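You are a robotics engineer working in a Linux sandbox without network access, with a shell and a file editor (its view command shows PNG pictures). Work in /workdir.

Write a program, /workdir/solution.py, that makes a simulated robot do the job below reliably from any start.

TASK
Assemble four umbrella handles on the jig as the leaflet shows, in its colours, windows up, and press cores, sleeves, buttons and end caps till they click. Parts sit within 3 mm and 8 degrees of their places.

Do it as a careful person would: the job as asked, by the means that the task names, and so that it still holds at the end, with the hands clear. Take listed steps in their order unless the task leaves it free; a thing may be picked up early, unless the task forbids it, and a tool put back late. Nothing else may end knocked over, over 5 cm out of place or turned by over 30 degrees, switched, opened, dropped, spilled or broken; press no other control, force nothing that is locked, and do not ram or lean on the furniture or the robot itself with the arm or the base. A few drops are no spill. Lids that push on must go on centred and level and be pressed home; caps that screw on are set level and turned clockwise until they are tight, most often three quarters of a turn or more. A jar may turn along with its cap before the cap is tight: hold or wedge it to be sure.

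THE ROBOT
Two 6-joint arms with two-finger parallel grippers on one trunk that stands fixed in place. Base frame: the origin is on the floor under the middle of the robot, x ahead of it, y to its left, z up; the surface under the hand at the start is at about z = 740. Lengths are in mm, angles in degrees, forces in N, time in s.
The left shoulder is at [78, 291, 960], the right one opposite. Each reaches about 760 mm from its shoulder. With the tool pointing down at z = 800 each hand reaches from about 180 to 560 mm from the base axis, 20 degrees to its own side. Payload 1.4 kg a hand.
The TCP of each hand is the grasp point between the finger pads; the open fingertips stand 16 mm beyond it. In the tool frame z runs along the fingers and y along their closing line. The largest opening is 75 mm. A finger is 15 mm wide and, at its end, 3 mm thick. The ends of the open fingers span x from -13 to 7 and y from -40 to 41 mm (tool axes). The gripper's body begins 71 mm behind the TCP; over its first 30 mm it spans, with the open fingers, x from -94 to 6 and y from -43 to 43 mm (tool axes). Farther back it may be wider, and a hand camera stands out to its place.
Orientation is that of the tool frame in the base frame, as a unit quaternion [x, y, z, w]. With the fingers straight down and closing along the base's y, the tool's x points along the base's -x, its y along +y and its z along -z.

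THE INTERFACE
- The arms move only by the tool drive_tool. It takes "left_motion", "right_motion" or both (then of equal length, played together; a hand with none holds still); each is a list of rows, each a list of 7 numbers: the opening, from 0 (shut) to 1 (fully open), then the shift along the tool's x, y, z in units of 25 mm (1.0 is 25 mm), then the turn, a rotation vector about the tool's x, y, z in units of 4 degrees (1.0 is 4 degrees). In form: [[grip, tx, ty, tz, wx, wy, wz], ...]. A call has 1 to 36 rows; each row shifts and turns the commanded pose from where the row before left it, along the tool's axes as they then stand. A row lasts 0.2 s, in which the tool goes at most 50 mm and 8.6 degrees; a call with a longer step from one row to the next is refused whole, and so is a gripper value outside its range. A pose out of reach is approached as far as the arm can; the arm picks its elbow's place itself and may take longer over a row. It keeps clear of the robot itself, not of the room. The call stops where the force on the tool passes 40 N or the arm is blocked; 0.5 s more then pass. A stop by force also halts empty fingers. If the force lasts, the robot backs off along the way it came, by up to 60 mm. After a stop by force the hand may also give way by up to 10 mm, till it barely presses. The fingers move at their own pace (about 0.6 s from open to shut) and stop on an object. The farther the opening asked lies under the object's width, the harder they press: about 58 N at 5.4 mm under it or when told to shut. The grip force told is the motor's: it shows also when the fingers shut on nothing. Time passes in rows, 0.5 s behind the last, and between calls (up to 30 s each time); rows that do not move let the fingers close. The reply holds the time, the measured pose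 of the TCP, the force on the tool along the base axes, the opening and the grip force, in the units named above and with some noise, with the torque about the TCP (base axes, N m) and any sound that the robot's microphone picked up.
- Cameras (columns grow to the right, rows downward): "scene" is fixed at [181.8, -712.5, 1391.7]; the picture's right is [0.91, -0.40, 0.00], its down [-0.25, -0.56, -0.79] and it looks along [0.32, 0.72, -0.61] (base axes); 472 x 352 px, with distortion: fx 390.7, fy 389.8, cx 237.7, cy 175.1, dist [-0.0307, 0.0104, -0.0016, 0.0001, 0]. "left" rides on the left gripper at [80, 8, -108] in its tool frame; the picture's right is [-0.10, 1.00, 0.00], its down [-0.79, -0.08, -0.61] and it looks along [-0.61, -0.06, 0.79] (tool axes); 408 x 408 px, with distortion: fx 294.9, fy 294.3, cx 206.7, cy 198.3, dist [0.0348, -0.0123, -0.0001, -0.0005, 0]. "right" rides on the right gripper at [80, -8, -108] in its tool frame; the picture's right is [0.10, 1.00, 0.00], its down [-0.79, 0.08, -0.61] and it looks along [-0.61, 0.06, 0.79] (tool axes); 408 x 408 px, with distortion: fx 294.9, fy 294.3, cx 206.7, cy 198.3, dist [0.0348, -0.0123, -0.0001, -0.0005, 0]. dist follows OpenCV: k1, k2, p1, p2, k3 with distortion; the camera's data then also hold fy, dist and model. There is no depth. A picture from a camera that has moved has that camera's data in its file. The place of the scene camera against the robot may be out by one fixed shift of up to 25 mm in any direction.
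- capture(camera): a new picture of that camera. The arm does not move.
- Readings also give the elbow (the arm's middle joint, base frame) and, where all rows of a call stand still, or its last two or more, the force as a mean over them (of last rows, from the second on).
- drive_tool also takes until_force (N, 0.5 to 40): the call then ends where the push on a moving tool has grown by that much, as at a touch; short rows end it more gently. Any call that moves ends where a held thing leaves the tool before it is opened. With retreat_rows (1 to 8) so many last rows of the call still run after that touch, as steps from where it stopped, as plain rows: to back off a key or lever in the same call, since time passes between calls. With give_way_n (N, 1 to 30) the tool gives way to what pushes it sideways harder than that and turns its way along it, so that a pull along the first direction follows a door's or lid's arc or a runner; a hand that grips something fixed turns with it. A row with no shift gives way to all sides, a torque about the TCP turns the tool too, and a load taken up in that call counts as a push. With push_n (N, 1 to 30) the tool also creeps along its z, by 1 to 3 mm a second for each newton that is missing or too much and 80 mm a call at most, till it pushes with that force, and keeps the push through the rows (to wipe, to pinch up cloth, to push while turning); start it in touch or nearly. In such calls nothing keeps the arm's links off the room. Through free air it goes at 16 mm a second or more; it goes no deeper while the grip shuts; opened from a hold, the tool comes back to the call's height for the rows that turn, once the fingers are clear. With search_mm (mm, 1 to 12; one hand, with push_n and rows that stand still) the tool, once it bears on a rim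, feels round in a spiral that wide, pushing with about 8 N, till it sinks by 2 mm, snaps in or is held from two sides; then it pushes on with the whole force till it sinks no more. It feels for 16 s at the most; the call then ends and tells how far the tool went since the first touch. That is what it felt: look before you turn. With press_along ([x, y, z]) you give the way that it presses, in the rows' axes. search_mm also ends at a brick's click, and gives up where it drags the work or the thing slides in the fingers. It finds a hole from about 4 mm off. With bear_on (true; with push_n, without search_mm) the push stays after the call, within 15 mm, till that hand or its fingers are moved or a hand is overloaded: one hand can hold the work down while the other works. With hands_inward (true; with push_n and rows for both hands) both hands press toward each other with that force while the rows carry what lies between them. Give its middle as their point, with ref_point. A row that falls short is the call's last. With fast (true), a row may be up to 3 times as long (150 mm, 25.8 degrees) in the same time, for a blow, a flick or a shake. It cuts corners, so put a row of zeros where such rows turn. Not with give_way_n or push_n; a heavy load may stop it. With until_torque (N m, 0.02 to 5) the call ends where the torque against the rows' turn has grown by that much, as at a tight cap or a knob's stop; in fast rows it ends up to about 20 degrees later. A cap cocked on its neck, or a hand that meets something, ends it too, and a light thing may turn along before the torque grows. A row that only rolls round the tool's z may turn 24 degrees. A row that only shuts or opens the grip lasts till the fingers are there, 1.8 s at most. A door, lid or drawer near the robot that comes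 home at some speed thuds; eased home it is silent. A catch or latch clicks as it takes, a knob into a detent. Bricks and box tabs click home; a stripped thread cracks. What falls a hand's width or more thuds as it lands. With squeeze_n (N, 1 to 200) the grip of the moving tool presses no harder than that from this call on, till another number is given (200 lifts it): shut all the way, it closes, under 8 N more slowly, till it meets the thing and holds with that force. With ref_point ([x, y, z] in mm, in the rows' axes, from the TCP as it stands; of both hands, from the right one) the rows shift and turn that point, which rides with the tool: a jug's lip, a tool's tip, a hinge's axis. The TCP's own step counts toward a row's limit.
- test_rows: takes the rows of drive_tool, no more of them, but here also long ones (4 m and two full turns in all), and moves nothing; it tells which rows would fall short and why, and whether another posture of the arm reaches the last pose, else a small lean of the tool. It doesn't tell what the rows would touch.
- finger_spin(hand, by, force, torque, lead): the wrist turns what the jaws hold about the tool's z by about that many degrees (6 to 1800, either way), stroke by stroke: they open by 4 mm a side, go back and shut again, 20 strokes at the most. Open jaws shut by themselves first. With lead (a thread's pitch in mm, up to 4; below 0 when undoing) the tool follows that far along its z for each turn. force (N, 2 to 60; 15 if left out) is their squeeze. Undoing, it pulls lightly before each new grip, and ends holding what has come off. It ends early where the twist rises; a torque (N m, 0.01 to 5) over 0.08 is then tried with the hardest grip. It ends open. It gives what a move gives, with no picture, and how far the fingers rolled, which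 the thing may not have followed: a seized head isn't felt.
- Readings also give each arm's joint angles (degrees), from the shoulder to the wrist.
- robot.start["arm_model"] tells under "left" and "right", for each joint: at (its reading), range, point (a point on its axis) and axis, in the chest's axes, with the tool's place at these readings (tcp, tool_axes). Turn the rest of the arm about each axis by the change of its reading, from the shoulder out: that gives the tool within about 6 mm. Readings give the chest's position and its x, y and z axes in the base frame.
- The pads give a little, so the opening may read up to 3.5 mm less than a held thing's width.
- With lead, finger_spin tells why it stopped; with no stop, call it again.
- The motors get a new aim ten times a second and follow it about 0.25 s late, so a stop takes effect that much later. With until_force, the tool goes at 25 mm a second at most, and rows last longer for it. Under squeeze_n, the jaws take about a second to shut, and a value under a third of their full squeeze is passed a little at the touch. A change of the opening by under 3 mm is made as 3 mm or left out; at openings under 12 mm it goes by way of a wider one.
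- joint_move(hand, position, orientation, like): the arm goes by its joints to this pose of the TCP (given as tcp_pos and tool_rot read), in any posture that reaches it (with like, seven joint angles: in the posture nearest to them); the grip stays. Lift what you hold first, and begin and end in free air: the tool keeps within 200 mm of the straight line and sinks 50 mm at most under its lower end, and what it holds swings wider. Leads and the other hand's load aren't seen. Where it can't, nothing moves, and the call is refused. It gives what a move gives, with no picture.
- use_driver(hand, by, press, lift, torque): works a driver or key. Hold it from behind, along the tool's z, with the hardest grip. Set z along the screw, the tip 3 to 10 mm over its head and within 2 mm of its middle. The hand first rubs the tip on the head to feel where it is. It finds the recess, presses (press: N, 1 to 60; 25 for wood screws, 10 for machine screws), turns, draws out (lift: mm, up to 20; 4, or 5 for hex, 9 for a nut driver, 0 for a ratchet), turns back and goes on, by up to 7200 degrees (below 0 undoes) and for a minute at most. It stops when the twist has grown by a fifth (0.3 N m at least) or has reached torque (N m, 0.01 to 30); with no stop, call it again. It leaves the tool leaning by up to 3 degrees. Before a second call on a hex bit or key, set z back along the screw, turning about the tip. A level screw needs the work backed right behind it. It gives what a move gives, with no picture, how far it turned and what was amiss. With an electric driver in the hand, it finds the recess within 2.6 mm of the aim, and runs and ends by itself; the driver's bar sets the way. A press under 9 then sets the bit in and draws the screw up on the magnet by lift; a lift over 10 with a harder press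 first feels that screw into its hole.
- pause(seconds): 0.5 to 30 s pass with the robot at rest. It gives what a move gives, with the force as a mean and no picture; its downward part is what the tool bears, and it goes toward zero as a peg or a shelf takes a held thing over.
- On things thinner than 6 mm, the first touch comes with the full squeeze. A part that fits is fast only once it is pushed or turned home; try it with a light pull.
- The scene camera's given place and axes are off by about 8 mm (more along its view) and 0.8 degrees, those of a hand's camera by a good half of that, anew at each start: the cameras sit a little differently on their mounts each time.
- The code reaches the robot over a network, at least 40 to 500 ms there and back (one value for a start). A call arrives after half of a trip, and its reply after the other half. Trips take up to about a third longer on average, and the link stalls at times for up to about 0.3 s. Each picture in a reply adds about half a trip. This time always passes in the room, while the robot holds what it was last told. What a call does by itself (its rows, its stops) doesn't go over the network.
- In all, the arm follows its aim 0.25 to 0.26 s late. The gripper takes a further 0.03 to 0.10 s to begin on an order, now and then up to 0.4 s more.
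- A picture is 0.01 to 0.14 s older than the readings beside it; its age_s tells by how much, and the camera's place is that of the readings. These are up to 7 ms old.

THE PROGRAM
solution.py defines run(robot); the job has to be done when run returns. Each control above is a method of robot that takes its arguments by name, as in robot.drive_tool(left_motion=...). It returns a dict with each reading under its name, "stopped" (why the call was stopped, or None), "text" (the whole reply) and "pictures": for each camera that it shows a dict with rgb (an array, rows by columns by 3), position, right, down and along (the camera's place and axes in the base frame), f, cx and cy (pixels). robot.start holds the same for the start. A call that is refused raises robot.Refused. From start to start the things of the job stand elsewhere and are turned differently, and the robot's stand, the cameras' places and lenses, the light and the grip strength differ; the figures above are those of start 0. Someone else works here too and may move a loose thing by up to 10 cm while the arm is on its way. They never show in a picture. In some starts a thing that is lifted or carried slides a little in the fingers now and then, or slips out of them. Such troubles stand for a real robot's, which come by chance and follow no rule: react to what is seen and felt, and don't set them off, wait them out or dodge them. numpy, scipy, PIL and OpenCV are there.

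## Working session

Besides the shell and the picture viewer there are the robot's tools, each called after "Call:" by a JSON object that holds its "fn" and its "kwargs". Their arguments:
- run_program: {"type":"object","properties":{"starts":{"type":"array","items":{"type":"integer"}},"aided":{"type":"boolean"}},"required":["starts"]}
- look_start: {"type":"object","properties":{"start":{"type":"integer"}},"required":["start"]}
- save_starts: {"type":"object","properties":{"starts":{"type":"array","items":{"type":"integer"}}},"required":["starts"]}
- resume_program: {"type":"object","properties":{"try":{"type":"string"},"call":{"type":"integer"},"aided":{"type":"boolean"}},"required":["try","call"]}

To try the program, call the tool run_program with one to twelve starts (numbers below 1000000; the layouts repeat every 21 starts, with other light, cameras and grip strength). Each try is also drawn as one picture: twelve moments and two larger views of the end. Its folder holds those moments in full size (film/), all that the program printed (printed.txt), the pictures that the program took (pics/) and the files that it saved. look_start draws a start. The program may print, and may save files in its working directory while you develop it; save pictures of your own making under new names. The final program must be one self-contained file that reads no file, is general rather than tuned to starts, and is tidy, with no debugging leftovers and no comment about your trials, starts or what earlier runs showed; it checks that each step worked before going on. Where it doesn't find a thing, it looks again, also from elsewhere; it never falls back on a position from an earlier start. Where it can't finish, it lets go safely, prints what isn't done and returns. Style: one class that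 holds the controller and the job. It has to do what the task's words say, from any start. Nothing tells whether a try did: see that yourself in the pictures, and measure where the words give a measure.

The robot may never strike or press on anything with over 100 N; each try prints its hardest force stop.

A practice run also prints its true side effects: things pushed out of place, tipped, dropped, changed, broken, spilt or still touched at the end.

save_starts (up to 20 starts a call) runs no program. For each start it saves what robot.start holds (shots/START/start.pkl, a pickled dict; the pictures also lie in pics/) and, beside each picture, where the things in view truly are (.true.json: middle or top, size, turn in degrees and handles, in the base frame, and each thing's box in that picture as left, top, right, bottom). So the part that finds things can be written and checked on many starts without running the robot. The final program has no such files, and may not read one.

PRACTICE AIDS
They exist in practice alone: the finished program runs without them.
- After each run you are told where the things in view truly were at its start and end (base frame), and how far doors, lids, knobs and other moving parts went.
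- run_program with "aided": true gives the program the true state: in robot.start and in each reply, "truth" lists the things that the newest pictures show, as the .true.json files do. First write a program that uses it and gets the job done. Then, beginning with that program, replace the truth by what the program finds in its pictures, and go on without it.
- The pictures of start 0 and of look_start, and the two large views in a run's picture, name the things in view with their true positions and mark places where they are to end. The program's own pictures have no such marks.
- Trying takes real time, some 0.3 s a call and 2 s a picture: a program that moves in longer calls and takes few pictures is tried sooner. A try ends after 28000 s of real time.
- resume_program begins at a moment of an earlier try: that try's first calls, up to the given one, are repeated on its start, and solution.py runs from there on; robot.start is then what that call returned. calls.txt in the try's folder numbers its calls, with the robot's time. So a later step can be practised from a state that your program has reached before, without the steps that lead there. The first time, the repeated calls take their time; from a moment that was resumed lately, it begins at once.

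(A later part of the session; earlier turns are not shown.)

```bash
cd /workdir; cat src/a_geom.py src/d_job.py src/e_move.py
```

```text
"""Assembles four umbrella handles on the jig: cores, catches, sleeves, buttons, end caps.

Lengths are in mm and angles in degrees.  A pose is a 4 x 4 matrix.  The frame of the jig and of
every part has x along the pegs toward the jig's wall and z up, as the part sits when assembled.
"""
from contextlib import suppress
from functools import partial
from itertools import product
from types import SimpleNamespace as Record

import cv2
import numpy as np
from numpy.linalg import inv, norm
from scipy.spatial import ConvexHull
from scipy.spatial.transform import Rotation

# ---------------------------------------------------------------------------------- poses


def frame(rotation=None, position=(0, 0, 0)):
    pose = np.eye(4)
    pose[:3, 3] = position
    if rotation is not None:
        pose[:3, :3] = rotation
    return pose


def twist(vector):
    """The pose for a shift (three numbers) and a rotation vector (three more)."""
    return frame(cv2.Rodrigues(np.radians(np.array(vector[3:], float)))[0], vector[:3])


def untwist(pose):
    return np.r_[pose[:3, 3], Rotation.from_matrix(pose[:3, :3]).as_rotvec(degrees=True)]


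def shift(x=0., y=0., z=0.):
    return frame(position=(x, y, z))


def turn(axis, angle):
    return twist(np.r_[0, 0, 0, np.eye(3)['xyz'.index(axis)] * angle])


def apply(pose, points):
    """Points under a pose, or under each of a stack of poses."""
    moved = np.asarray(points, float) @ np.swapaxes(pose[..., :3, :3], -1, -2)
    return moved + (pose[:3, 3] if pose.ndim == 2 else pose[..., None, :3, 3])


def unit(vectors):
    return vectors / (norm(vectors, axis=-1, keepdims=True) + 1e-12)


def skew(v):
    return np.array([[0, -v[2], v[1]], [v[2], 0, -v[0]], [-v[1], v[0], 0]])


def adjoint(pose):
    """Takes a small twist about the axes of `pose` to the same twist in its parent frame."""
    rotation = pose[:3, :3]
    return np.block([[rotation, np.radians(skew(pose[:3, 3]) @ rotation)], [np.zeros((3, 3)), rotation]])


def spread(shifts, turns):
    """The covariance of a twist with these standard deviations."""
    return np.diag(np.r_[np.broadcast_to(shifts, 3), np.broadcast_to(turns, 3)].astype(float) ** 2)


# ---------------------------------------------------------------------------------- arms

MIRROR = {'right': np.ones((4, 4)), 'left': np.outer([1, -1, 1, 1], [1, -1, 1, 1])}
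AXES = np.array([[0, 0, 1], [0, 1, 0], [0, 1, 0], [0, 1, 0], [1, 0, 0], [0, 1, 0]], float)
PIVOTS = np.array([[60, -300, 960], [80, -300, 960], [80, -300, 1224], [20, -300, 1469],
                   [20, -300, 1543], [20, -300, 1543]], float)
TOOL_AT_ZERO = frame([[1, 0, 0], [0, 0, 1], [0, -1, 0]], (64, -133.7, 1543))
LOWEST_JOINTS = np.array([-70, -60, 36, -84, 20, -113])
HIGHEST_JOINTS = np.array([100, 110, 168, 84, 160, 113])
DOWN = turn('y', 180)


def forward(hand, joints):
    """The tool's pose, and its twist (in its own axes) for a degree of each joint."""
    pose, axes, pivots = np.eye(4), [], []
    for axis, pivot, angle in zip(AXES, PIVOTS, joints):
        axes.append(pose[:3, :3] @ axis)
        pivots.append(apply(pose, pivot))
        rotation = cv2.Rodrigues(axis * np.radians(angle))[0]
        pose = pose @ frame(rotation, pivot - rotation @ pivot)
    pose = pose @ TOOL_AT_ZERO
    shifts = np.radians(np.cross(axes, pose[:3, 3] - pivots)) @ pose[:3, :3]
    signs = MIRROR[hand][0, :3]
    jacobian = np.c_[shifts * signs, np.array(axes) @ pose[:3, :3] * signs * signs[1]].T
    return pose * MIRROR[hand], jacobian


def inverse(hand, poses):
    """The joint angles for tool poses, and how many degrees they stay inside their limits."""
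    poses = poses * MIRROR[hand]
    x, y, z, tip = (poses[..., :3, i] for i in range(4))
    wrist = tip - 44 * x - 166.3 * z - PIVOTS[0]
    heading = np.arctan2(wrist[..., 1], wrist[..., 0])
    across = np.stack([-np.sin(heading), np.cos(heading), 0 * heading], -1)
    slope = np.arctan2(np.cos(heading) * z[..., 0] + np.sin(heading) * z[..., 1], z[..., 2])
    slope = (slope + np.pi / 2) % (2 * np.pi) - np.pi / 2
    out = np.hypot(wrist[..., 0], wrist[..., 1]) - 20 - 74 * np.sin(slope)
    up = wrist[..., 2] - 74 * np.cos(slope)
    upper, fore, kink = 264, np.hypot(60, 245), np.arctan2(60, 245)
    stretch = (out ** 2 + up ** 2 - upper ** 2 - fore ** 2) / (2 * upper * fore)
    bend = np.arccos(np.clip(stretch, -1, .96))
    shoulder = np.arctan2(out, up) - np.arctan2(fore * np.sin(bend), upper + fore * np.cos(bend))
    joints = np.degrees(np.stack([
        heading, shoulder, bend + kink, slope - shoulder - bend - kink,
        np.arccos(np.clip((across * z).sum(-1), -1, 1)),
        np.arctan2((across * x).sum(-1), (across * y).sum(-1))], -1))
    room = np.minimum(joints - LOWEST_JOINTS, HIGHEST_JOINTS - joints).min(-1)
    return joints, room - 60 * np.maximum(stretch - .96, 0)


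# ---------------------------------------------------------------------------------- the robot

HANDS = ('left', 'right')
STIFFNESS = np.array([80., 80, 80, 10, 10, 10])                     # N m per radian
FRICTION = np.array([[.42, 1.3, .65, .65, .7, .6], [-.42, -1.4, -1.2, -.85, -.6, -.55]])   # degrees of lag, each way
STEP_LAG = np.array([[.2, .98, .48, .3, .41, .32], [-.2, -1.25, -.85, -.48, -.34, -.28]])  # the same after a small step
STEP_GAIN = np.array([.33, .4, .17, .2, .18, .17])                  # more lag for each degree of a step
KICK = np.array([.1, .4, .3, .5, .5, .5])                           # the brief extra lead that frees a joint
FLEX = np.array([.3, .1, .07, .08, .15, .13])                       # the share of a lag that the motors don't read
SLACK = np.array([.14, .07, .1, .15, .15, .15])                     # what no calibration foretells, in degrees
SLACK_TRAVEL = np.array([.8, 8, 8, 8, 4, 4])                        # the travel that renews it
SCATTER = np.array([.06, .14, .18, .13, .09, .09])                  # by how much a small step misses
MOST_LAG = 27.5                                                     # beyond this the arm counts as blocked
MOST_FORCE = 35.
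SAFE_HEIGHT = 826.
TRUNK_EDGE = np.array([161., 834])                                  # x and z of the upper front edge of the robot's stand
OFFSET, PLAY, BASE, TOOL = (slice(6 * i, 6 * i + 6) for i in range(4))
JIG = slice(48, 54)
JIG_GUESS = shift(500, 70, PEG_HEIGHT)
PLATE = plain([block(-74, 0, -160, 160, -42, -33.8)])
SWEEP = ((230, -28, 930, -12, 0), (230, 15, 930, -12, 0), (230, 50, 930, -12, 0), (370, 38, 940, 0, 0), (470, 26, 950, 18, 0),
         (470, 4, 950, 18, 0), (370, 8, 940, 0, 0), (370, -22, 940, 0, 0), (470, -18, 950, 18, 0), (435, -20, 885, 0, 90),
         (330, 0, 930, 0, 0))
ASIDES = np.array(list(product(np.arange(-4, 4.1, .25), repeat=2)))
OUTLOOKS = [turn('z', yaw) @ turn('y', -pitch) @ DOWN @ turn('z', roll)
            for yaw in range(-90, 91, 15) for pitch in range(-25, 46, 10) for roll in range(-90, 91, 45)]
CELLS = np.stack(np.meshgrid(np.arange(170, 725, 3.), np.arange(-560, 650, 3.), [TABLE + 5], indexing='ij'), -1)[:, :, 0]


def base_of(hand):
    return shift(60, 300 if hand == 'left' else -300, 920)


def around(hand, radius, bearing, height, pitch=0., roll=0.):
    """A tool pose by its distance from the arm's base, its bearing toward the arm's own side and its lean outward."""
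    pose = shift(60, -300, height) @ turn('z', -bearing) @ shift(radius) @ turn('y', -pitch) @ DOWN @ turn('z', -roll)
    return pose * MIRROR[hand]


def flex(lag):
    return (FLEX - .04) * np.clip(lag, 1.1 * FRICTION[1], 1.1 * FRICTION[0]) + .04 * lag


def sag(joints):
    return np.multiply.outer(.75 * np.sin(np.radians(joints[..., 1:4].sum(-1))), np.eye(6)[3])


class Assembler:
    """The controller of both arms, and the job."""

    def __init__(self, robot):
        self.robot, self.clicks, self.sweeps, self.chance = robot, 0, 0, np.random.default_rng(0)
        self.blanks, self.failures = [], []
        self.errors, self.doubt = np.zeros(54), np.zeros((54, 54))
        self.doubt[JIG, JIG] = spread([50, 80, .5], [.05, .05, 8])
        self.work, self.kinds, self.things, self.fixtures, self.arms = jig_shape(), part_kinds(), [], [], {}
        for index, hand in enumerate(HANDS):
            self.arms[hand] = Record(span=slice(24 * index, 24 * index + 24), opening=75., step_lag=STEP_LAG.copy(),
                                     table=np.float32([5.14, .08, .21]), held=None, grip=None, adrift=True,
                                     joints=np.delete(robot.start[hand + '_joint angles'], 2))
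            self.doubt[self.arms[hand].span, self.arms[hand].span] = self.first_doubt(hand)
        self.read(robot.start)
        for hand, arm in self.arms.items():
            arm.command = arm.joints.copy()
            arm.mount = inv(forward(hand, arm.joints)[0]) @ self.camera_reading(robot.start['pictures'][hand])
            arm.camera = arm.mount

    # ------------------------------------------------------------------------------ where the hands truly are

    @staticmethod
    def first_doubt(hand):
        """The covariance of an arm's errors: they turn the tool much more than they shift it."""
        doubt = np.diag(np.r_[.5, .6, .7, 2.5, 2, 3, SLACK, 4, 4, 3, .25, .25, .01, .7, .5, 1.2, .25, .3, .2] ** 2)
        pose, jacobian = forward(hand, np.array([20., 35, 80, 60, 90, 20]))
        mix = np.eye(24)
        mix[12:15, 3] = -pose[:3, :3] @ jacobian[:3, 3]
        return mix @ doubt @ mix.T

    def tool(self, hand, sensitivity=False):
        """The tool's true pose, as far as it is known; also its twist for each of the arm's errors, if asked."""
        arm = self.arms[hand]
        errors = self.errors[arm.span]
        links = arm.joints + errors[OFFSET] + errors[PLAY] + sag(arm.joints) - flex(arm.command - arm.joints)
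        pose, jacobian = forward(hand, links)
        pose = base_of(hand) @ twist(errors[BASE]) @ inv(base_of(hand)) @ pose @ twist(errors[TOOL])
        if sensitivity:
            return pose, np.c_[jacobian, jacobian, adjoint(inv(pose) @ base_of(hand)), np.eye(6)]
        return pose

    def angles(self, hand, poses):
        """The angles that the motors would read, but for their flex, at true tool poses; and the room to the limits."""
        errors = self.errors[self.arms[hand].span]
        base = base_of(hand) @ twist(errors[BASE]) @ inv(base_of(hand))
        links, room = inverse(hand, inv(base) @ poses @ inv(twist(errors[TOOL])))
        return links - errors[OFFSET] - errors[PLAY] - sag(links), room

    @property
    def jig(self):
        return JIG_GUESS @ twist(self.errors[JIG])

    def note_joints(self, hand, joints):
        arm = self.arms[hand]
        keep = np.ones(len(self.errors))
        keep[arm.span][PLAY] = np.exp(-np.maximum(np.abs(joints - arm.joints) - .08, 0) / SLACK_TRAVEL)
        fresh = np.zeros(len(self.errors))
        fresh[arm.span][PLAY] = SLACK ** 2
        self.errors *= keep
        self.doubt = self.doubt * np.outer(keep, keep) + np.diag(fresh * (1 - keep ** 2))
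        arm.joints = joints

    def listen(self, reply):
        self.clicks += 'snap' in str(reply.get('heard'))
        return reply

    def read(self, reply):
        self.reply = self.listen(reply)
        for hand, arm in self.arms.items():
            joints = np.delete(reply[hand + '_joint angles'], 2)
            pose, jacobian = forward(hand, joints)
            miss = apply(inv(pose), reply[hand + '_tcp_pos'])
            joints += jacobian[:3].T @ np.linalg.solve(jacobian[:3] @ jacobian[:3].T + 2 * np.eye(3), miss)
            self.note_joints(hand, joints)
            arm.gap = reply[hand + '_finger_gap']
        return reply

    # ------------------------------------------------------------------------------ looking

    @staticmethod
    def camera_reading(picture):
        axes = np.c_[picture['right'], picture['down'], picture['along']]
        return frame(Rotation.from_matrix(axes).as_matrix(), picture['position'])

    def look(self, hand):
        """A new picture from a hand's camera, with what is needed to place it later."""
        arm = self.arms[hand]
        picture = self.listen(self.robot.capture(camera=hand))['pictures'][hand]
        self.note_joints(hand, inverse(hand, self.camera_reading(picture) @ inv(arm.mount))[0])
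        view = prepare(picture, arm.table)
        view.hand, view.joints, view.command, view.gap = hand, arm.joints, arm.command, arm.gap
        self.place_view(view)
        return view

    def place_view(self, view):
        arm = self.arms[view.hand]
        now = arm.joints, arm.command
        arm.joints, arm.command = view.joints, view.command
        tool, view.sensitivity = self.tool(view.hand, True)
        arm.joints, arm.command = now
        view.pose = tool @ arm.camera
        fingers = combine([(inv(arm.camera), finger_shape(view.gap))])
        view.blockers, view.free = fingers.planes, ~cover(view, fingers.solids, 3)

    def calibrate_camera(self, hand, views):
        """Finds where the camera sits on its hand from the fingers in its pictures."""
        arm, fingers = self.arms[hand], finger_shape(views[0].gap)
        nominal = inv(arm.mount)
        doubt = adjoint(arm.mount) @ spread([3, 3, 5.5], .35) @ adjoint(arm.mount).T
        views = [sharpen(prepare(view.lens, arm.table)) for view in views]
        pose = max((fit(view, fingers, nominal, doubt * 3, reach=24, start=shift(z=depth) @ nominal)
                    for view in views[:3] for depth in (-9, -3, 3, 9)), key=lambda result: result.support).pose
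        for _ in range(2):
            results = [fit(view, fingers, pose, spread(3, 1), widths=(1.4, 1)) for view in views]
            information = sum(result.information for result in results) * 4 / len(views)
            pull = sum(result.information @ untwist(inv(pose) @ result.pose) for result in results) * 4 / len(views)
            pose = pose @ twist(np.linalg.solve(information + inv(doubt), pull + inv(doubt) @ untwist(inv(pose) @ nominal)))
        arm.camera = inv(pose)

    def balance_colours(self, hand, views):
        """Takes the commonest pale yellow on the table's plane for the table's tone in this camera."""
        grid, tones = np.array(list(product(range(230, 640, 12), range(-450, 560, 12), [TABLE]))), []
        for view in views:
            points = apply(inv(view.pose), grid)
            pixels = project(view.lens, points)
            seen = (points[:, 2] > 50) & (pixels > 0).all(1) & (pixels < view.rgb.shape[0]).all(1)
            tones.append(sample(view.tone, pixels[None])[0][seen])
        tones = np.vstack(tones)
        tones = tones[(tones[:, 0] > -.4) & (norm(tones[:, 1:], axis=1) < .15)]
        middle = np.median(tones, axis=0)
        for _ in range(4):
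            middle = np.median(tones[norm(tones[:, 1:] - middle[1:], axis=1) < .05], axis=0)
        self.arms[hand].table += middle
        for view in views:
            vars(view).update(vars(prepare(view.lens, self.arms[hand].table)))
            self.place_view(view)

    def find_jig(self, view):
        """Looks for the jig by the coloured labels on its wall; tells whether it was found."""
        self.note_joints(view.hand, view.joints)
        self.place_view(view)
        pose, slopes = self.expect_jig(view)
        doubt = slopes @ self.doubt @ slopes.T + spread(.5, .2)
        marks = []
        for y, colour, area in zip(PEGS, ('red', 'blue', 'pink', 'teal'), (60, 200, 200, 200)):
            for blob in blobs(view, patches(view, colour), PEG_HEIGHT + 14, .3 * area, 2 * area):
                if np.abs(blob.place - apply(self.jig, (0, y, 0))).max() < 170:
                    marks.append(((9.2, y, 14), blob.pixel, blob.place))
        pairs = [(a, b) for a, b in product(marks, marks)
                 if a[0][1] > b[0][1] and norm((a[2] - b[2]) / (a[0][1] - b[0][1]) - (0, 1, 0)) < .4]
        best, sharp = None, sharpen(view)
        for group in sorted(pairs, key=lambda pair: pair[1][0][1] - pair[0][0][1])[:8] + [(mark,) for mark in marks[:6]]:
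            points, pixels = (np.array([mark[i] for mark in group]) for i in (0, 1))
            for roll in (0, -4, 4):
                start = pin(view, pose @ turn('x', roll), doubt, points, pixels)
                result = fit(sharp, self.work, pose, 2 * doubt, reach=5, widths=(5, 4, 3, 2, 1.4, 1, 1), start=start)
                if result.support > 80 and (best is None or result.quality > best.quality):
                    best = result
            if best and best.quality > .72:
                break
        self.last = best
        if best is None or best.quality < .58:
            return False
        self.learn(view, best)
        return True

    def expect_jig(self, view):
        """Where the jig should be in a view, and how that depends on the errors."""
        pose = inv(view.pose) @ self.jig
        slopes = np.zeros((6, len(self.errors)))
        slopes[:, self.arms[view.hand].span] = -adjoint(inv(self.arms[view.hand].camera @ pose)) @ view.sensitivity
        slopes[:, JIG] = np.eye(6)
        return pose, slopes

    def learn(self, view, result):
        """Corrects the arm's errors and the jig's place by a fit of the jig."""
        pose, slopes = self.expect_jig(view)
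        noise = inv(result.information + 1e-4 * np.eye(6)) + spread(.1, .03)
        gain = self.doubt @ slopes.T @ inv(slopes @ self.doubt @ slopes.T + noise)
        self.errors = self.errors + gain @ untwist(inv(pose) @ result.pose)
        self.doubt = self.doubt - gain @ slopes @ self.doubt
        self.doubt = (self.doubt + self.doubt.T) / 2
        self.place_view(view)

    def sight_jig(self, view, blockers=None):
        """Measures the jig in a view and learns from it; tells whether that worked."""
        pose, slopes = self.expect_jig(view)
        doubt = slopes @ self.doubt @ slopes.T * 3 + spread(.3, .1)
        edges = visible(view, pose, self.work, blockers)[0]
        if len(edges) < 60:
            return False
        jacobian = outline(view, pose, edges)[2]
        reach = min(40., 1.5 * np.sqrt(np.percentile(np.einsum('ij,jk,ik->i', jacobian, doubt, jacobian), 80)))
        result = fit(sharpen(view), self.work, pose, doubt, blockers, reach, (5, 4, 3, 2, 1.4, 1) if reach > 12 else (2.5, 2, 1.4, 1))
        self.last = result
        if result.quality < (.55 if reach > 12 else .4):
            return False
        self.learn(view, result)
        return True

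    # ------------------------------------------------------------------------------ motors

    def rows(self, hand, commands):
        """The rows of drive_tool that take an arm's command through (joint angles, pace) pairs."""
        arm, rows = self.arms[hand], []
        pose = forward(hand, arm.command)[0]
        for goal, pace in commands:
            for count in range(1, 200):
                poses = [pose] + [forward(hand, q)[0] for q in np.linspace(arm.command, goal, count + 1)[1:]]
                steps = np.array([untwist(inv(a) @ b) for a, b in zip(poses, poses[1:])]) / [25, 25, 25, 4, 4, 4]
                if norm(steps.reshape(-1, 3), axis=1).max() < 1.95 * pace:
                    break
            rows += [[arm.opening / 75, *step] for step in steps.tolist()]
            pose, arm.command = poses[-1], np.array(goal)
        return rows

    def drive(self, commands, rest=0, **options):
        """Plays joint commands, given for each hand that moves; tells why it stopped, if it did."""
        rows = {hand: self.rows(hand, goals) for hand, goals in commands.items()}
        count = max(map(len, rows.values())) + rest
        for hand in rows:
            rows[hand] += [[self.arms[hand].opening / 75] + [0.] * 6] * (count - len(rows[hand]))
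        for first in range(0, count, 36):
            motions = {hand + '_motion': rows[hand][first:first + 36] for hand in rows}
            reply = self.read(self.robot.drive_tool(**motions, **options))
            if reply['stopped'] or 'out of reach' in reply['text']:
                for hand in rows:
                    self.arms[hand].command, self.arms[hand].adrift = self.arms[hand].joints.copy(), True
                return reply['stopped'] or 'out of reach'
        return None

    def take_command(self, hand, joints):
        """Goes to joint angles in free air, which also makes them the known command."""
        arm, pose = self.arms[hand], forward(hand, joints)[0]
        quaternion = Rotation.from_matrix(pose[:3, :3]).as_quat()
        reply = self.read(self.robot.joint_move(hand=hand, position=pose[:3, 3].tolist(), orientation=quaternion.tolist()))
        arm.adrift = bool(reply['stopped'])
        arm.command = arm.joints.copy() if arm.adrift else np.array(joints)

    def links(self, hand):
        arm = self.arms[hand]
        return arm.joints - flex(arm.command - arm.joints)

    def strain(self, hand, joints, force):
        """How far the commands have to lead the joints for the tool to push with a force (base axes)."""
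        pose, jacobian = forward(hand, joints)
        return np.degrees(np.degrees(jacobian[:3].T @ pose[:3, :3].T @ force) / 1000 / STIFFNESS)

    def steer(self, hand, goals, pace=1., share=1., **options):
        """Takes the links through joint angles: each command leads by the friction of the way its joint goes."""
        now, commands = self.links(hand), []
        lead = np.clip(self.arms[hand].command - now, *FRICTION[::-1])
        for goal in goals:
            moves = np.abs(goal - now) > .04
            lag = FRICTION.mean(0) + share * np.sign(goal - now) * (FRICTION[0] - FRICTION.mean(0))
            fresh = np.where(moves, lag + flex(lag), lead)
            if pace < .5 and np.abs(fresh - lead).max() > .4:
                commands.append((now + .85 * fresh + .15 * lead, 1.))
            now, lead = np.where(moves, goal, now), fresh
            commands.append((now + lead, pace))
        return self.drive({hand: commands}, 1, **options)

    def step(self, hand, steps):
        """Turns some links by a little, and learns how much lead that took."""
        arm, start, way = self.arms[hand], self.links(hand), np.sign(steps)
        lag = base = np.where(way > 0, *arm.step_lag)
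        for _ in range(2):
            lag = base + STEP_GAIN * np.clip(start + steps + flex(lag) - arm.joints, -1, 1)
        lag = np.where(way == 0, np.clip(arm.command - arm.joints, *(.9 * STEP_LAG[::-1])), lag)
        command = start + steps + flex(lag) + lag
        if self.drive({hand: [(command + way * KICK, 1.), (command, 1.)]}):
            raise RuntimeError('the arm met something on its way')
        short = start + steps - self.links(hand)
        arm.step_lag = np.clip(arm.step_lag + .4 * short * (way * [[1], [-1]] > 0), STEP_LAG - .35, STEP_LAG + .35)

    def route(self, hand, poses, step=12.):
        """The joint angles along straight lines from where the tool is through these poses."""
        points = [self.tool(hand)]
        for goal in poses:
            start = points[-1]
            way = untwist(inv(start) @ goal)
            count = int(max(norm(way[:3]), 3 * norm(way[3:])) / step) + 1
            points += [start @ twist(way * (i + 1) / count) for i in range(count)]
        goals, room = self.angles(hand, np.array(points[1:]))
        if room.min() < -8:
            raise RuntimeError('a pose is out of reach')
        return goals

    def move(self, hand, poses, pace=1., **options):
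        """Moves the tool along straight lines through free air."""
        if self.steer(hand, self.route(hand, poses, max(45 * pace, 6)), pace, share=.9 if pace < .5 else .6, **options):
            raise RuntimeError('the arm met something on its way')

    def lowest(self, hand, pose):
        arm = self.arms[hand]
        points = [hand_points(arm.gap)] + ([apply(arm.grip, solid) for solid in arm.held.kind.shape.solids] if arm.held else [])
        return apply(pose, np.vstack(points))[:, 2].min()

    def above(self, hand, pose):
        """The pose raised over everything on the table, and drawn in as far as the arm's reach asks."""
        pose = shift(z=max(0, SAFE_HEIGHT - self.lowest(hand, pose))) @ pose
        inward = unit((base_of(hand) - pose)[:3, 3] * (1, 1, 0))
        poses = np.array([shift(*inward * length) @ pose for length in range(0, 61, 5)])
        return poses[np.argmax(np.minimum(self.angles(hand, poses)[1], 0))]

    def travel(self, hand, goal):
        """Goes to a pose over the top of everything on the table."""
        up, over = self.above(hand, self.tool(hand)), self.above(hand, goal)
        ends = self.angles(hand, np.array([up, over]))[0]
        poses = [up] * int(up[2, 3] > self.tool(hand)[2, 3] + 3)
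        if self.arms[hand].adrift:
            self.move(hand, [up], .5)
            self.take_command(hand, ends[0])
            poses = []
        count = int(np.abs(ends[1] - ends[0]).max() / 7) + 1
        for part in np.arange(1, count) / count:
            pose = up @ inv(forward(hand, ends[0])[0]) @ forward(hand, ends[0] + part * (ends[1] - ends[0]))[0]
            pose[2, 3] += max(up[2, 3] + part * (over[2, 3] - up[2, 3]) - pose[2, 3], SAFE_HEIGHT - self.lowest(hand, pose))
            poses.append(pose)
        self.move(hand, poses + [over] + [goal] * int(over[2, 3] > goal[2, 3]))

    def park(self, hand):
        if norm((self.tool(hand) - around(hand, 260, 25, 950))[:3, 3]) > 40:
            self.travel(hand, around(hand, 260, 25, 950))

    def make_room(self, hand):
        self.park(HANDS[hand == 'left'])

    def settle(self, hand, goal, tolerance, point=np.eye(4), tries=6):
        """Brings a frame that rides with the tool to a goal, moving only the joints that help; gives the miss."""
        arm, tolerance = self.arms[hand], np.array(tolerance, float)
        for attempt in range(tries + 1):
            miss = untwist(inv(self.tool(hand) @ point) @ goal) / tolerance
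            if norm(miss) < 1 or attempt == tries:
                return norm(miss)
            jacobian = adjoint(inv(point)) @ forward(hand, arm.joints)[1] / tolerance[:, None]
            options = []
            for chosen in np.array(list(product((0, 1), repeat=6))[1:]):
                slopes = jacobian * chosen
                steps = np.linalg.solve(slopes.T @ slopes + .05 * np.eye(6), slopes.T @ miss) * chosen
                options.append((norm(miss - slopes @ steps) ** 2 + .4 * norm(slopes * SCATTER) ** 2, steps))
            self.step(hand, min(options, key=lambda option: option[0])[1])

    def strongest(self, hand, joints, axes, slant):
        """The greatest push along the first of three axes, if it may slant by so much to spare the wrist."""
        angles = np.radians(np.arange(0, 360, 15))
        ways = np.c_[np.ones(len(angles)), slant * np.sin(angles), slant * np.cos(angles)] @ axes
        forces = np.array([way * MOST_LAG / np.abs(self.strain(hand, joints, way)).max() for way in ways])
        force = forces[np.argmax(forces @ axes[0])]
        return force * min(1, MOST_FORCE / norm(force))

    def neutral(self, hand):
        """The command that holds the arm where it is, with no push."""
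        return self.links(hand) + FRICTION.mean(0)

    def nudge(self, hand, axes, along, across):
        """Pushes lightly along the first of three axes while a side force goes round, so that an edge slips in."""
        joints = self.arms[hand].joints
        pose, jacobian = forward(hand, joints)
        steps = np.linalg.solve(jacobian, np.r_[axes[0] @ pose[:3, :3], 0, 0, 0])
        command = self.neutral(hand) + np.clip(steps / .05, -.8, .8) * (FRICTION[0] - FRICTION.mean(0)) * (STIFFNESS > 50)
        forces = [(along, across * np.sin(a), across * np.cos(a)) for a in np.radians(np.arange(0, 361, 45))] + [(along, 0, 0)]
        self.drive({hand: [(command + self.strain(hand, joints, force @ axes), .5) for force in forces]})

    def press(self, hand, axes):
        """Pushes ever harder along the first of three axes till the part clicks; tells whether it did."""
        joints, start, command, clicks = self.arms[hand].joints, self.tool(hand), self.neutral(hand), self.clicks
        straight, *slanted = (self.strongest(hand, joints, axes, slant) for slant in (0, .1, .2, .3, .4))
        for force in [straight * size / norm(straight) for size in np.r_[3, np.arange(6, norm(straight), 2)]] + [straight] + slanted:
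            stop = self.drive({hand: [(command + self.strain(hand, joints, force), .6)]})
            self.force = axes @ force
            if stop or self.clicks > clicks or norm(self.tool(hand)[:3, 3] - start[:3, 3]) > 10:
                break
        self.drive({hand: [(self.neutral(hand), 1.)]})
        return self.clicks > clicks

    def set_fingers(self, hand, opening, **options):
        self.arms[hand].opening = opening
        self.drive({hand: []}, 1, **options)
        return self.arms[hand].gap
```

```bash
cd /workdir; cat src/c_models.py src/f_find.py
```

```text
# ---------------------------------------------------------------------------------- the things

TABLE, PEG_HEIGHT, PITCH = 740., 781.8, 80.
PEGS = PITCH * np.array([1.5, .5, -.5, -1.5])
SLEEVES = ('black', 'blue', 'pink', 'teal')
BUTTONS = ('red', 'white', 'black', 'yellow')


def finger_shape(gap):
    """The fingers' edges, and the hand as it hides things from its camera, in the tool's frame."""
    edges, solids = [], [block(-94, 7, -48, 48, -100, -64), block(-94, 7, -gap / 2 - 33, gap / 2 + 33, -72, -63.5)]
    for side in (-1, 1):
        def corners(*points):
            return [(x, side * (gap / 2 + y), z) for x, y, z in points]
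        edges.append(path(corners((5.85, 2.83, 15.7), (6.05, 7.45, -11.17), (6.2, 17.88, -36.47)), step=2))
        edges.append(line(*corners((5.8, .1, 15.76), (5.8, 1.7, 15.76)), step=.5))
        if gap > 40:
            edges.append(path(corners((4, 0, 15.9), (-5, 0, 15.9), (-17.24, .04, 2.5), (-28.97, .8, -10.6),
                                      (-43.2, 1.8, -26.2))))
        for cuts in (((16, -5, 2.8), (-11, -29.5, 7.5)), ((-11, -29.5, 7.5), (-56, -78, 28), (-64, -94, 28))):
            solids.append(np.array(corners(*[(x, y, z) for z, back, thick in cuts for x in (back, 6) for y in (0, thick)])))
    return shape(edges, solids)


def jig_shape(half=159.49, thick=17.33, top=13.95, plate=-33.85, front=-74.15, lx=9.20, lh=5.77, lw=13.72, ih=3.54, iw=4.87,
              collar=8.94, cl=13.95, pin=4.88, pl=24.31, er=3.65, sy=149.54, s1=-64.00, s2=-12.82, sr=4.28):
    edges = [line((x, -half, z), (x, half, z), step=7, weight=weight)
             for x, z, weight in ((0, top, .5), (thick, top, .5), (front, plate, .5), (0, plate, .2))]
    solids = [block(0, thick, -half, half, plate, top), block(front, thick, -half, half, plate - 8, plate)]
    for side in (-1, 1):
        y = side * half
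        edges.append(path([(thick, y, top), (0, y, top), (0, y, plate), (front, y, plate)], step=4))
        for x in (s1, s2):
            screw = arc(plate, sr, side * sy, x, count=10, weight=.5)
            edges.append(screw[:, [2, 1, 0, 5, 4, 3, 6, 7]])
    for y in PEGS:
        edges += [rectangle(lx - lh, lx + lh, y - lw, y + lw, top), rectangle(lx - ih, lx + ih, y - iw, y + iw, top),
                  flanks((-cl, y, 0), (0, y, 0), collar, step=3.3), flanks((-pl, y, 0), (-cl, y, 0), pin, step=3.3),
                  arc(-cl, collar, y, count=14, weight=.5), arc(-pl, er, y, count=8, weight=.5)]
        solids += [drum(-cl, 0, collar, y), drum(-pl, -cl, pin, y)]
    return shape(edges, solids)


def core_shape(front=26.46, back=-1.96, radius=16.76, stem=5.68, tail=-26.46, flat=11.81, f0=2.45, f1=21.36, fw=12.64, s0=7.84, s1=16.07,
               sw=12.35, rim=16.37, brim=16.66):
    edges = [flanks((back, 0, 0), (front - 1, 0, 0), radius, step=2), flanks((tail, 0, 0), (back, 0, 0), stem, step=2),
             arc(front, rim), arc(back, brim), arc(tail, stem, start=-80, end=80, count=7, weight=.6),
             rectangle(s0, s1, -sw, sw, flat, step=2, weight=.7), rectangle(f0, f1, -fw, fw, flat, step=2, weight=.4)]
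    body = drum(f0, f1, radius)
    body[:, 2] = np.minimum(body[:, 2], flat)
    return shape(edges, [body, drum(back, f0, radius), drum(f1, front, rim), drum(tail, back, stem)])


def sleeve_shape(front=42., back=-35.6, radius=18.85, rim=19.45, brim=19.15, boss=8.55, tail=-42., w0=17.25, w1=35.5, ww=6.8,
                 bulge=19.75):
    angle, sill = np.degrees(np.arcsin(ww / radius)), np.sqrt(radius ** 2 - ww ** 2)
    edges = [flanks((back + 2, 0, 0), (front - 1, 0, 0), bulge, step=3.5), arc(front, rim), arc(back, brim, weight=.6),
             arc(tail, boss, count=20, weight=.6), flanks((tail, 0, 0), (back, 0, 0), boss, weight=.6)]
    edges += [arc(x, radius, start=-.7 * angle, end=.7 * angle, count=8) for x in (w0, w1)]
    edges += [line((w0 + 2, y, sill), (w1 - 2, y, sill), step=1.3) for y in (-ww, ww)]
    return shape(edges, [drum(back, front, brim), drum(tail, back, boss)])


def cap_shape(front=6.5, back=-5.8, radius=20., rim=19.8, brim=19.):
    edges = [flanks((back + 1, 0, 0), (front, 0, 0), radius, step=1.5), arc(front, rim, count=48), arc(back, brim, count=48)]
    return shape(edges, [np.vstack([drum(front, front, rim), drum(back, back, brim)])])


def rounded_square(half, low, high, lower, upper):
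    """Corners (y, z) of a square whose lower and upper corners are rounded."""
    corners = []
    for y, z, radius, start in ((half, high, upper, 0), (half, low, lower, 90), (-half, low, lower, 180), (-half, high, upper, 270)):
        centre = np.array([y, z]) - radius * np.sign([y, z])
        corners += [centre + radius * np.array([np.sin(a), np.cos(a)]) for a in np.radians(start + np.arange(4) * 30)]
    return np.array(corners + corners[:1])


def catch_shape(thick=3.27, half=11.3, low=-12.86, high=11.8, lower=8.38, upper=5.94, ih=7.56, il=-9.58, iu=8.72, ir=4.92, hx=8.63, hy=6.32,
                top=11.34, under=9.97, rib=12.7):
    outer, inner = rounded_square(half, low, high, lower, upper), rounded_square(ih, il, iu, ir, 2)
    edges = [path([(x, y, z) for y, z in ring[:-1]], step=2.2, weight=weight)
             for x in (-thick, thick) for ring, weight in ((outer, 1), (inner, .6))]
    edges += [line((-hx, y, rib), (hx, y, rib), step=1.8) for y in (-hy, hy)] + [rectangle(-hx, hx, -hy, hy, under, step=1.8, weight=.7)]
    edges += [line((x, 1.8 - hy, top), (x, hy - 1.8, top), step=1.3, weight=.7) for x in (-hx, hx)]
    solids = [np.array([(x, y, z) for x in (-thick, thick) for y, z in (*outer[i:i + 3], *inner[i:i + 3])]) for i in range(0, 16, 2)]
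    return shape(edges, solids + [block(-hx, hx, -hy, hy, under, top)])


def button_shape(hx=8.16, hy=5.58, hz=4.15, radius=1.4):
    inner = np.array([hx, hy, hz]) - radius
    corners = block(*np.c_[-inner, inner].ravel())
    edges = [flanks(a, b, radius, step=1.3) for a, b in product(corners, corners) if (a < b).sum() == (a != b).sum() == 1]
    box = inner + .8 * radius
    return shape(edges, [block(*np.c_[-box, box].ravel())])


def tray_shape():
    """The holder with two rails; its frame is in the middle of its plate's top."""
    edges = [rectangle(-42.2, 42.2, -121.5, 121.5, 0, step=8), block_edges(13.5, 37.7, -113.5, 113.5, 0, 7.8, step=8)]
    edges += [line((x, -113.5, z), (x, 113.5, z), step=8)
              for x, z in ((-29.4, 0), (-29.4, 12.5), (-24.3, 12.5), (-16.4, 12.5), (-11.6, 12.5), (-11.6, 0))]
    return shape(edges, [block(-42.2, 42.2, -121.5, 121.5, -10, 0), block(13.5, 37.7, -113.5, 113.5, 0, 7.8),
                         block(-29.4, -11.6, -113.5, 113.5, 0, 12.5)])


def hand_points(gap):
    """Points on the hand's skin, in the tool's frame: fingers, body, wrist and camera; one set for each gap."""
    return SKIN[:, :3] + np.multiply.outer(gap / 2, SKIN[:, 3:] * (0, 1, 0))


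SKIN = np.array(
    [(x, side * y, z, side)
     for z, back, thick in ((16, -5, 2.8), (12, -9, 3.5), (7, -13.5, 4.4), (1, -18.5, 5.4), (-7, -26, 6.8), (-16, -34, 9.5),
                            (-26, -43, 13.7), (-38, -57, 18.5), (-54, -78, 23))
     for x in np.linspace(back, 6.2, 3 if z > 10 else 5) for side in (-1, 1) for y in (0, thick)]
    + list(product((-94, -69, -44, -19, 7), (-46, -23, 0, 23, 46), (-68,), (0,)))
    + list(product((-94, -44, 7), (-46, 46), (-101,), (0,))) + list(product((-80, -8), (-32, 0, 32), (-135, -175), (0,)))
    + [(x, y, z, 0) for x, z in ((62, -86), (96, -112), (112, -136), (35, -112)) for y in (-32, -11, 11, 32)], float)


def grasp_set(rows, symmetries):
    """Grasps from rows of the tool's pose on the part, the part's width there and a cost."""
    poses, widths, costs = map(np.array, zip(*rows))
    return Record(poses=poses, widths=widths, costs=costs, symmetries=symmetries)


def round_grasps(station, width, best_pitch):
    """Grasps across a round part; the last entry of a row tells whether it can go on the jig so."""
    for lean, pitch, flip in product(range(-180, 180, 10), range(-24, 61, 6), (0, 180)):
        pose = shift(station) @ turn('x', lean) @ turn('z', flip) @ turn('y', -pitch) @ DOWN @ shift(3.55, 0, -7)
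        yield pose, width, ((pitch - best_pitch) / 22) ** 2, abs(lean) <= 30 and not flip


def pinch(rotation, point):
    """The tool's pose that puts the middle of the fingertips' lower edge at a point, and no corner below it."""
    slope = np.clip(-rotation[2, 0] / .35, -1, 1)
    position = point - apply(rotation, (.5 + 2.5 * slope, 0, 15 - 1.5 * abs(slope)))
    position[2] = point[2] - apply(rotation, [(-5, 0, 16), (6, 0, 16)])[:, 2].min()
    return shift(*position) @ rotation


def small_grasps(level, sides):
    """Grasps of a catch or button: across y from above for the jig, and across any of the sides to move it."""
    for pitch in range(-20, 56, 5):
        yield pinch(turn('y', -pitch) @ DOWN, np.array([0, 0, level])), sides[0][1], ((pitch - 10) / 25) ** 2, True
    for (base, width), angle, flip, bite, aside in product(sides, range(-180, 180, 6), (0, 180), (6, 3.5, 1), (0, -3, 3)):
        pose = base @ turn('z', flip) @ turn('y', -angle) @ DOWN @ shift(aside - .5, 0, bite - 16)
        yield pose, width, (6 - bite) ** 2 / 25 + aside ** 2 / 8, False


def rough_grasps(model, pose):
    """Grasps that aren't square with a small part at a pose, for tight places."""
    turns = inv(frame(pose[:3, :3])) @ np.array([turn('z', yaw) @ turn('y', -pitch) @ turn('x', side) @ DOWN for yaw in range(-120, 121, 10)
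                                                 for pitch in range(-18, 49, 6) for side in range(-30, 31, 10)])
    x, y, z = np.moveaxis(apply(inv(turns), np.vstack(model.solids + [model.edges[::3, :3]])), -1, 0)
    for bite, aside in product((6, 4, 2, 0, -3, -6), (0, -3, 3, -6, 6)):
        def between(margin):
            return (z < bite + margin) & (x - aside < 5.5 + margin) & (x - aside > -5.5 - margin - .9 * (bite - z))
        low, high = (side * np.where(between(3), side * y, -20).max(1) for side in (-1, 1))
        share, span = between(-1.5).mean(1), sum(np.where(between(-1.5), side * y, -20).max(1) for side in (-1, 1))
        for row in np.flatnonzero((share > .2) & (span > .75 * (high - low))):
            cost = 5 + 6 * max(0, .55 - share[row]) + aside ** 2 / 20
            yield turns[row] @ shift(aside - .5, (low[row] + high[row]) / 2, bite - 16), high[row] - low[row], cost


def kind(name, model, grasps, seat, symmetries, rests, tilts=(), leaning=(), patch=None, **facts):
    """A kind of part.

    It goes to its seat (from the peg's root) along `way`, nose first.  It is clear of its mate
    `clear` before the seat, meets it `entry` before the seat and is let go `short` before it.
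    It lies turned by one of `rests`, or `leaning` on a rail; let go at one of `tilts`, it rights itself.
    """
    def grounded(turns):
        return [shift(z=-apply(rotation, np.vstack(model.solids))[:, 2].min()) @ rotation for rotation in turns]

    rows = list(grasps)
    return Record(name=name, shape=model, seat=np.array(seat), grasps=grasp_set([row[:3] for row in rows], symmetries),
                  fitting=grasp_set([row[:3] for row in rows if row[3]], symmetries),
                  rests=grounded([np.eye(4), *rests]), leaning=grounded(leaning), tilts=grounded([np.eye(4), *tilts]),
                  patch=patch or model.solids, middle=patch[0].mean(0) if patch else np.zeros(3), **facts)


def part_kinds():
    """The kinds of parts in the leaflet's order."""
    same, half = np.eye(4), turn('z', 180)
    pushed = dict(way=np.array([1., 0, 0]), round=True, short=0., contrast=(1., 1.), play=(1.2, 1.2), rests=[],
                  tolerance=(2, .5, .5, 2, 1.5, 1.5))
    dropped = dict(way=np.array([0., 0, -1]), round=False, aside=(0, 0), lift=0.)
    catch_sides = [(same, 22.5), (shift(z=10) @ turn('z', 90), 17.2)]
    button_sides = [(same, 11.2), (turn('z', 90), 16.3), (turn('x', 90), 8.4)]
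    kinds = [
        kind('core', core_shape(), round_grasps(9, 33.2, 30), (-41.8, 0, 0), nose=26.5, clear=20, entry=9, aside=(0, .5), lift=0.,
             colours=['black'] * 4, area=(700, 2200), symmetries=[same], **pushed),
        kind('catch', catch_shape(), small_grasps(-1., catch_sides), (-29.85, 0, 4.2), nose=13, clear=32, entry=21.3, short=10.5,
             play=(.75, 2), tolerance=(.4, .9, 1.5, 3, 2, 1.5), contrast=(.7, 2.5), colours=['beige'] * 4, area=(90, 750),
             symmetries=[same, half], rests=[turn('y', 77), turn('x', 90)],
             tilts=[turn(axis, side * angle) for axis, angle in (('x', 15), ('y', 6)) for side in (-1, 1)], **dropped),
        kind('sleeve', sleeve_shape(), round_grasps(-4, 39.3, 14), (-55.6, 0, 0), nose=42, clear=62, entry=30.2, aside=(0, 1.4),
             lift=1.2, colours=SLEEVES, area=(1300, 4300), symmetries=[same], **pushed),
        kind('button', button_shape(), small_grasps(-.3, button_sides), (-29.5, 0, 21), nose=4.2, clear=16, entry=2.8, short=0.,
             play=(1, 1), tolerance=(.5, .5, 1.2, 3, 3, 1.5), contrast=(.6, 3), colours=BUTTONS, area=(55, 400),
             symmetries=[same, half, turn('x', 180), turn('y', 180)], rests=[turn('x', 90), turn('y', 90)],
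             leaning=[turn('x', 40), turn('y', 25), turn('y', 50)],
             tilts=[turn(axis, side * 22) for axis in 'xy' for side in (-1, 1)], **dropped),
        kind('cap', cap_shape(), round_grasps(-.5, 40, 30), (-97.8, 0, 0), nose=6.5, clear=20, entry=6.5, aside=(0, .75), lift=0.,
             colours=['white'] * 4, area=(130, 800), symmetries=[turn('x', roll) for roll in range(-30, 31, 10)],
             patch=[np.vstack([arc(x, 20, start=-52, end=52, count=7)[:, :3] for x in (-4, 6)])], **pushed)]
    return {entry.name: entry for entry in kinds}



    # ------------------------------------------------------------------------------ finding things

    def loose(self, kind=None, colour=None):
        return [thing for thing in self.things
                if thing.slot is None and kind in (None, thing.kind.name) and colour in (None, thing.colour)]

    def forget(self, things):
        self.things = [thing for thing in self.things if not any(thing is other for other in things)]

    def wanted(self, kind, colour):
        """How many parts of a kind and colour are neither on the jig nor known to lie anywhere."""
        return kind.colours.count(colour) - sum(thing.kind is kind and thing.colour == colour for thing in self.things)

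    def surroundings(self, skip=None):
        """Everything known to stand on the table, but one thing."""
        return combine([(thing.pose, thing.kind.shape) for thing in self.loose() if thing is not skip]
                       + [(fixture.pose, fixture.shape) for fixture in self.fixtures] + [(self.jig, self.work)])

    def sweep(self):
        """Pictures of the whole table from both hands, each time from other places."""
        views, swing = [], (0, 10, -4, 17)[self.sweeps % 4]
        self.sweeps += 1
        for hand, arm in self.arms.items():
            arm.opening = 75.
            self.park(hand)
        for radius, bearing, height, pitch, roll in SWEEP:
            self.drive({hand: [(inverse(hand, around(hand, radius, bearing + swing, height, pitch, roll))[0], 1.)] for hand in HANDS}, 1)
            views += [self.look(hand) for hand in HANDS]
        return views

    def viewpoints(self, place, count, hands=HANDS, skip=None):
        """A hand, and tool poses from which its camera sees a place from near by and from different sides."""
        scene, options = self.surroundings(skip), []
        poses = np.array([shift(*place) @ rotation @ shift(10 + .1 * back, 0, -105 - back) for rotation in OUTLOOKS for back in (0, 30)])
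        poses = poses[apply(poses, hand_points(75))[..., 2].min(1) > SAFE_HEIGHT - 8]
        for hand in hands:
            lines = (poses @ self.arms[hand].camera)[:, :3, 3] - place
            costs = self.awkwardness(hand, poses) / 2 + ((np.degrees(np.arccos(unit(lines)[:, 2])) - 30) / 20) ** 2
            costs += norm(lines, axis=1) / 40 + self.chance.uniform(0, .6, len(poses))
            for depth in (0, 6):
                costs += 5 * hidden(lines, scene.planes @ shift(*place + (0, 0, 3 - depth)), -.5)
            chosen, total = [], 0
            for _ in range(count):
                best = np.argmin(costs)
                chosen, total = chosen + [poses[best]] * int(np.isfinite(costs[best])), total + costs[best]
                costs += 8 * np.exp(-(norm(unit(lines) - unit(lines[best]), axis=1) / .4) ** 2)
            options.append((total, hand, chosen))
        return min(options, key=lambda option: option[0])[1:]

    def look_at(self, place, count=1, hands=HANDS, skip=None):
        hand, poses = self.viewpoints(place, count, hands, skip)
        self.make_room(hand)
        self.arms[hand].opening, views = 75., []
        for pose in poses:
            self.travel(hand, pose)
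            views.append(self.look(hand))
        return views

    def calibrate(self, views):
        """Calibrates cameras and arms on the fingers and the jig; gives the further views that it took."""
        more = []
        for hand, side in zip(HANDS, (1, -1)):
            own = [view for view in views if view.hand == hand]
            self.calibrate_camera(hand, own[:7])
            self.balance_colours(hand, own)
            sights = 0
            for x, y in ((-15, 60), (-15, -20), (-60, 20), (50, 60), (-15, 130), (-100, 60)):
                for view in self.look_at(apply(self.jig, (x, side * y, 0)), 2, [hand]) if sights < 4 else []:
                    sights += self.sight_jig(view) if sights else self.find_jig(view)
                    more.append(view)
            if not sights and not any(self.find_jig(view) for view in own[::-1]):
                raise RuntimeError('the jig is not to be seen')
        return more

    def survey(self):
        """Finds all the parts that are not yet on the jig."""
        views = self.sweep()
        if self.sweeps == 1:
            views += self.calibrate(views)
        for x, y in ((45, 110), (45, 0), (45, -110), (-25, -80), (-25, 80)):
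            views += self.look_at(apply(self.jig, (x, y, -32)))
        for view in views:
            self.place_view(view)
        self.take_stock(views)

    def take_stock(self, views):
        self.forget(self.loose())
        self.map_table(views)
        for kind in sorted(self.kinds.values(), key=lambda kind: -kind.area[1] - 1000 * kind.round):
            for colour in dict.fromkeys(kind.colours):
                self.things += self.spot(views, kind, colour, self.wanted(kind, colour), .3)

    def inspect(self, thing):
        """Looks closely at where a thing should be; gives it as it lies there or near by, or None."""
        self.forget([thing])
        views = self.look_at(thing.pose[:3, 3], 2)
        for fixture in self.fixtures:
            if views and len(fixture.shape.edges) and (np.abs(apply(inv(fixture.pose), thing.pose[:3, 3])) < (65, 145, 30)).all():
                fixture.pose = (self.find_tray(views[:1], fixture.pose) or fixture).pose
        found = self.spot(views, thing.kind, thing.colour, 1, .55, thing.pose[:3, 3])
        self.things += found
        if not found:
            self.blanks.append(thing)
        return found[0] if found else None

    def map_table(self, views):
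        """Works out where the table is bare, and where the holders and the leaflet stand."""
        votes = {name: np.zeros(CELLS.shape[:2]) for name in ('seen', 'table', 'wood', 'white')}
        for view in views:
            pixels, seen = in_sight(view, CELLS)
            tones = sample(view.tone, pixels)
            for name in votes:
                votes[name] += seen if name == 'seen' else seen & painted(tones, name)
        self.bare = cv2.morphologyEx(np.uint8(votes['table'] > .35 * votes['seen']), cv2.MORPH_OPEN, np.ones((5, 5)))
        self.top = cv2.convexHull(np.float32(CELLS[self.bare > 0, :2]))
        wood = (votes['wood'] > .5 * votes['seen']) & (votes['seen'] > 1)
        behind = (apply(inv(self.jig), CELLS)[..., 0] > 50) & (votes['table'] < 1) & (votes['white'] > .5 * votes['seen'])
        self.wood, self.fixtures = CELLS[wood], []
        for mask, rise in ((wood, (0, 0, 10)), (behind, (100, 0, 280))):
            count, labels = cv2.connectedComponents(cv2.morphologyEx(np.uint8(mask), cv2.MORPH_OPEN, np.ones((3, 3))))
            for cells in (CELLS[labels == label, :2] for label in range(1, count)):
                if len(cells) > 120:
                    centre, size, angle = cv2.minAreaRect(np.float32(cells))
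                    pose = shift(*centre, TABLE + 10) @ turn('z', angle + 90 * (size[0] > size[1]))
                    foot = np.insert(cv2.convexHull(np.float32(cells))[:, 0], 2, TABLE, axis=1)
                    foot = foot if len(foot) < 9 else np.insert(cv2.boxPoints((centre, size, angle)), 2, TABLE, axis=1)
                    tray = abs(min(size) - 86) < 9 and self.find_tray(views, pose)
                    self.fixtures.append(tray or Record(pose=np.eye(4), shape=plain([np.vstack([foot, foot + rise])])))

    @staticmethod
    def find_tray(views, guess):
        """The holder with two rails if it stands near a pose, else None."""
        model, doubt = tray_shape(), spread([4, 4, 2], [.5, .5, 2])
        near = sorted(views, key=lambda view: np.abs(apply(inv(view.pose), guess[:3, 3]) - (0, -40, 200)) @ (1, 1, .5))[:2]
        fits = [(fit(sharpen(view), model, inv(view.pose) @ guess @ turn('z', flip), doubt, reach=12, widths=(4, 3, 2, 1.4, 1)), view)
                for view in near for flip in (0, 180)]
        result, view = max(fits, key=lambda pair: pair[0].quality * pair[0].support ** .2)
        return Record(pose=view.pose @ result.pose, shape=model) if result.quality > .6 else None

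    def floor(self, kind, place):
        """The height of what a part would lie on at a place; a round part hides most of its holder."""
        if kind.round:
            return TABLE + 10 * (np.sum(norm((self.wood - place)[:, :2], axis=1) < 55) > 40)
        heights = TABLE + np.arange(0, 26.)
        ground = combine([(fixture.pose, fixture.shape) for fixture in self.fixtures] + [(self.jig, PLATE)])
        return heights[distance(np.c_[np.tile(place[:2], (len(heights), 1)), heights - .5], ground) <= 0].max()

    def spot(self, views, kind, colour, count, least, near=None):
        """Up to so many parts of a kind and colour that these views show with at least some score, the likeliest first."""
        scene, masks, groups, things = self.surroundings(), [patches(view, colour) for view in views] * (count > 0), [], []
        level, size = apply(kind.rests[0], kind.middle)[2], np.sqrt(kind.area[1])

        def exposed(view, place):
            points = apply(inv(view.pose), [place + (0, 0, 4)])
            return in_sight(view, place)[1] and not hidden(points, scene.planes @ view.pose, -1)[0]

        def votes(group):
            place = group[0].place
            return len(group) - sum(exposed(view, place) and not cv2.getRectSubPix(np.uint8(mask), (17, 17), in_sight(view, place)[0]).any()
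                                    for view, mask in zip(views, masks))

        found = [blob for view, mask in zip(views, masks) for blob in blobs(view, mask, TABLE + 5 + level, *kind.area)]
        for blob in sorted(found, key=lambda blob: blob.range):
            blob.floor = self.floor(kind, blob.place)
            blob.place = on_level(blob.view, blob.pixel, blob.floor + level)[0]
            inside = cv2.pointPolygonTest(self.top, tuple(blob.place[:2]), True) > 4
            if inside and (near is None or norm(blob.place - near) < 130) and exposed(blob.view, blob.place):
                group = next((group for group in groups if norm(group[0].place - blob.place) < 9 + size / 4), None)
                if group is None:
                    groups.append([blob])
                elif all(other.view is not blob.view for other in group):
                    group.append(blob)
        for vote, group in sorted(((votes(group), group) for group in groups), key=lambda pair: -pair[0])[:2 * count + 5]:
            if vote > 0:
                score, pose = identify(kind, group[:3], group[0].floor, kind.rests + kind.leaning * int(group[0].floor > TABLE + 9))
                score += .025 * min(vote - 3, 2) - (0 if near is None else min(norm((pose[:3, 3] - near)[:2]) / 200, .2))
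                score -= .15 * sum(near is None and blank.kind is kind and norm((blank.pose - pose)[:3, 3]) < 15 for blank in self.blanks)
                things.append(Record(kind=kind, colour=colour, pose=pose, slot=None, score=score,
                                     doubt=upright_doubt(pose, (4, 4, 2.5), (2, 2, 4))))
        chosen = []
        for thing in sorted(things, key=lambda thing: -thing.score):
            if thing.score > least and all(norm((thing.pose - other.pose)[:3, 3]) > .7 * size for other in chosen):
                chosen.append(thing)
        return chosen[:count]
```

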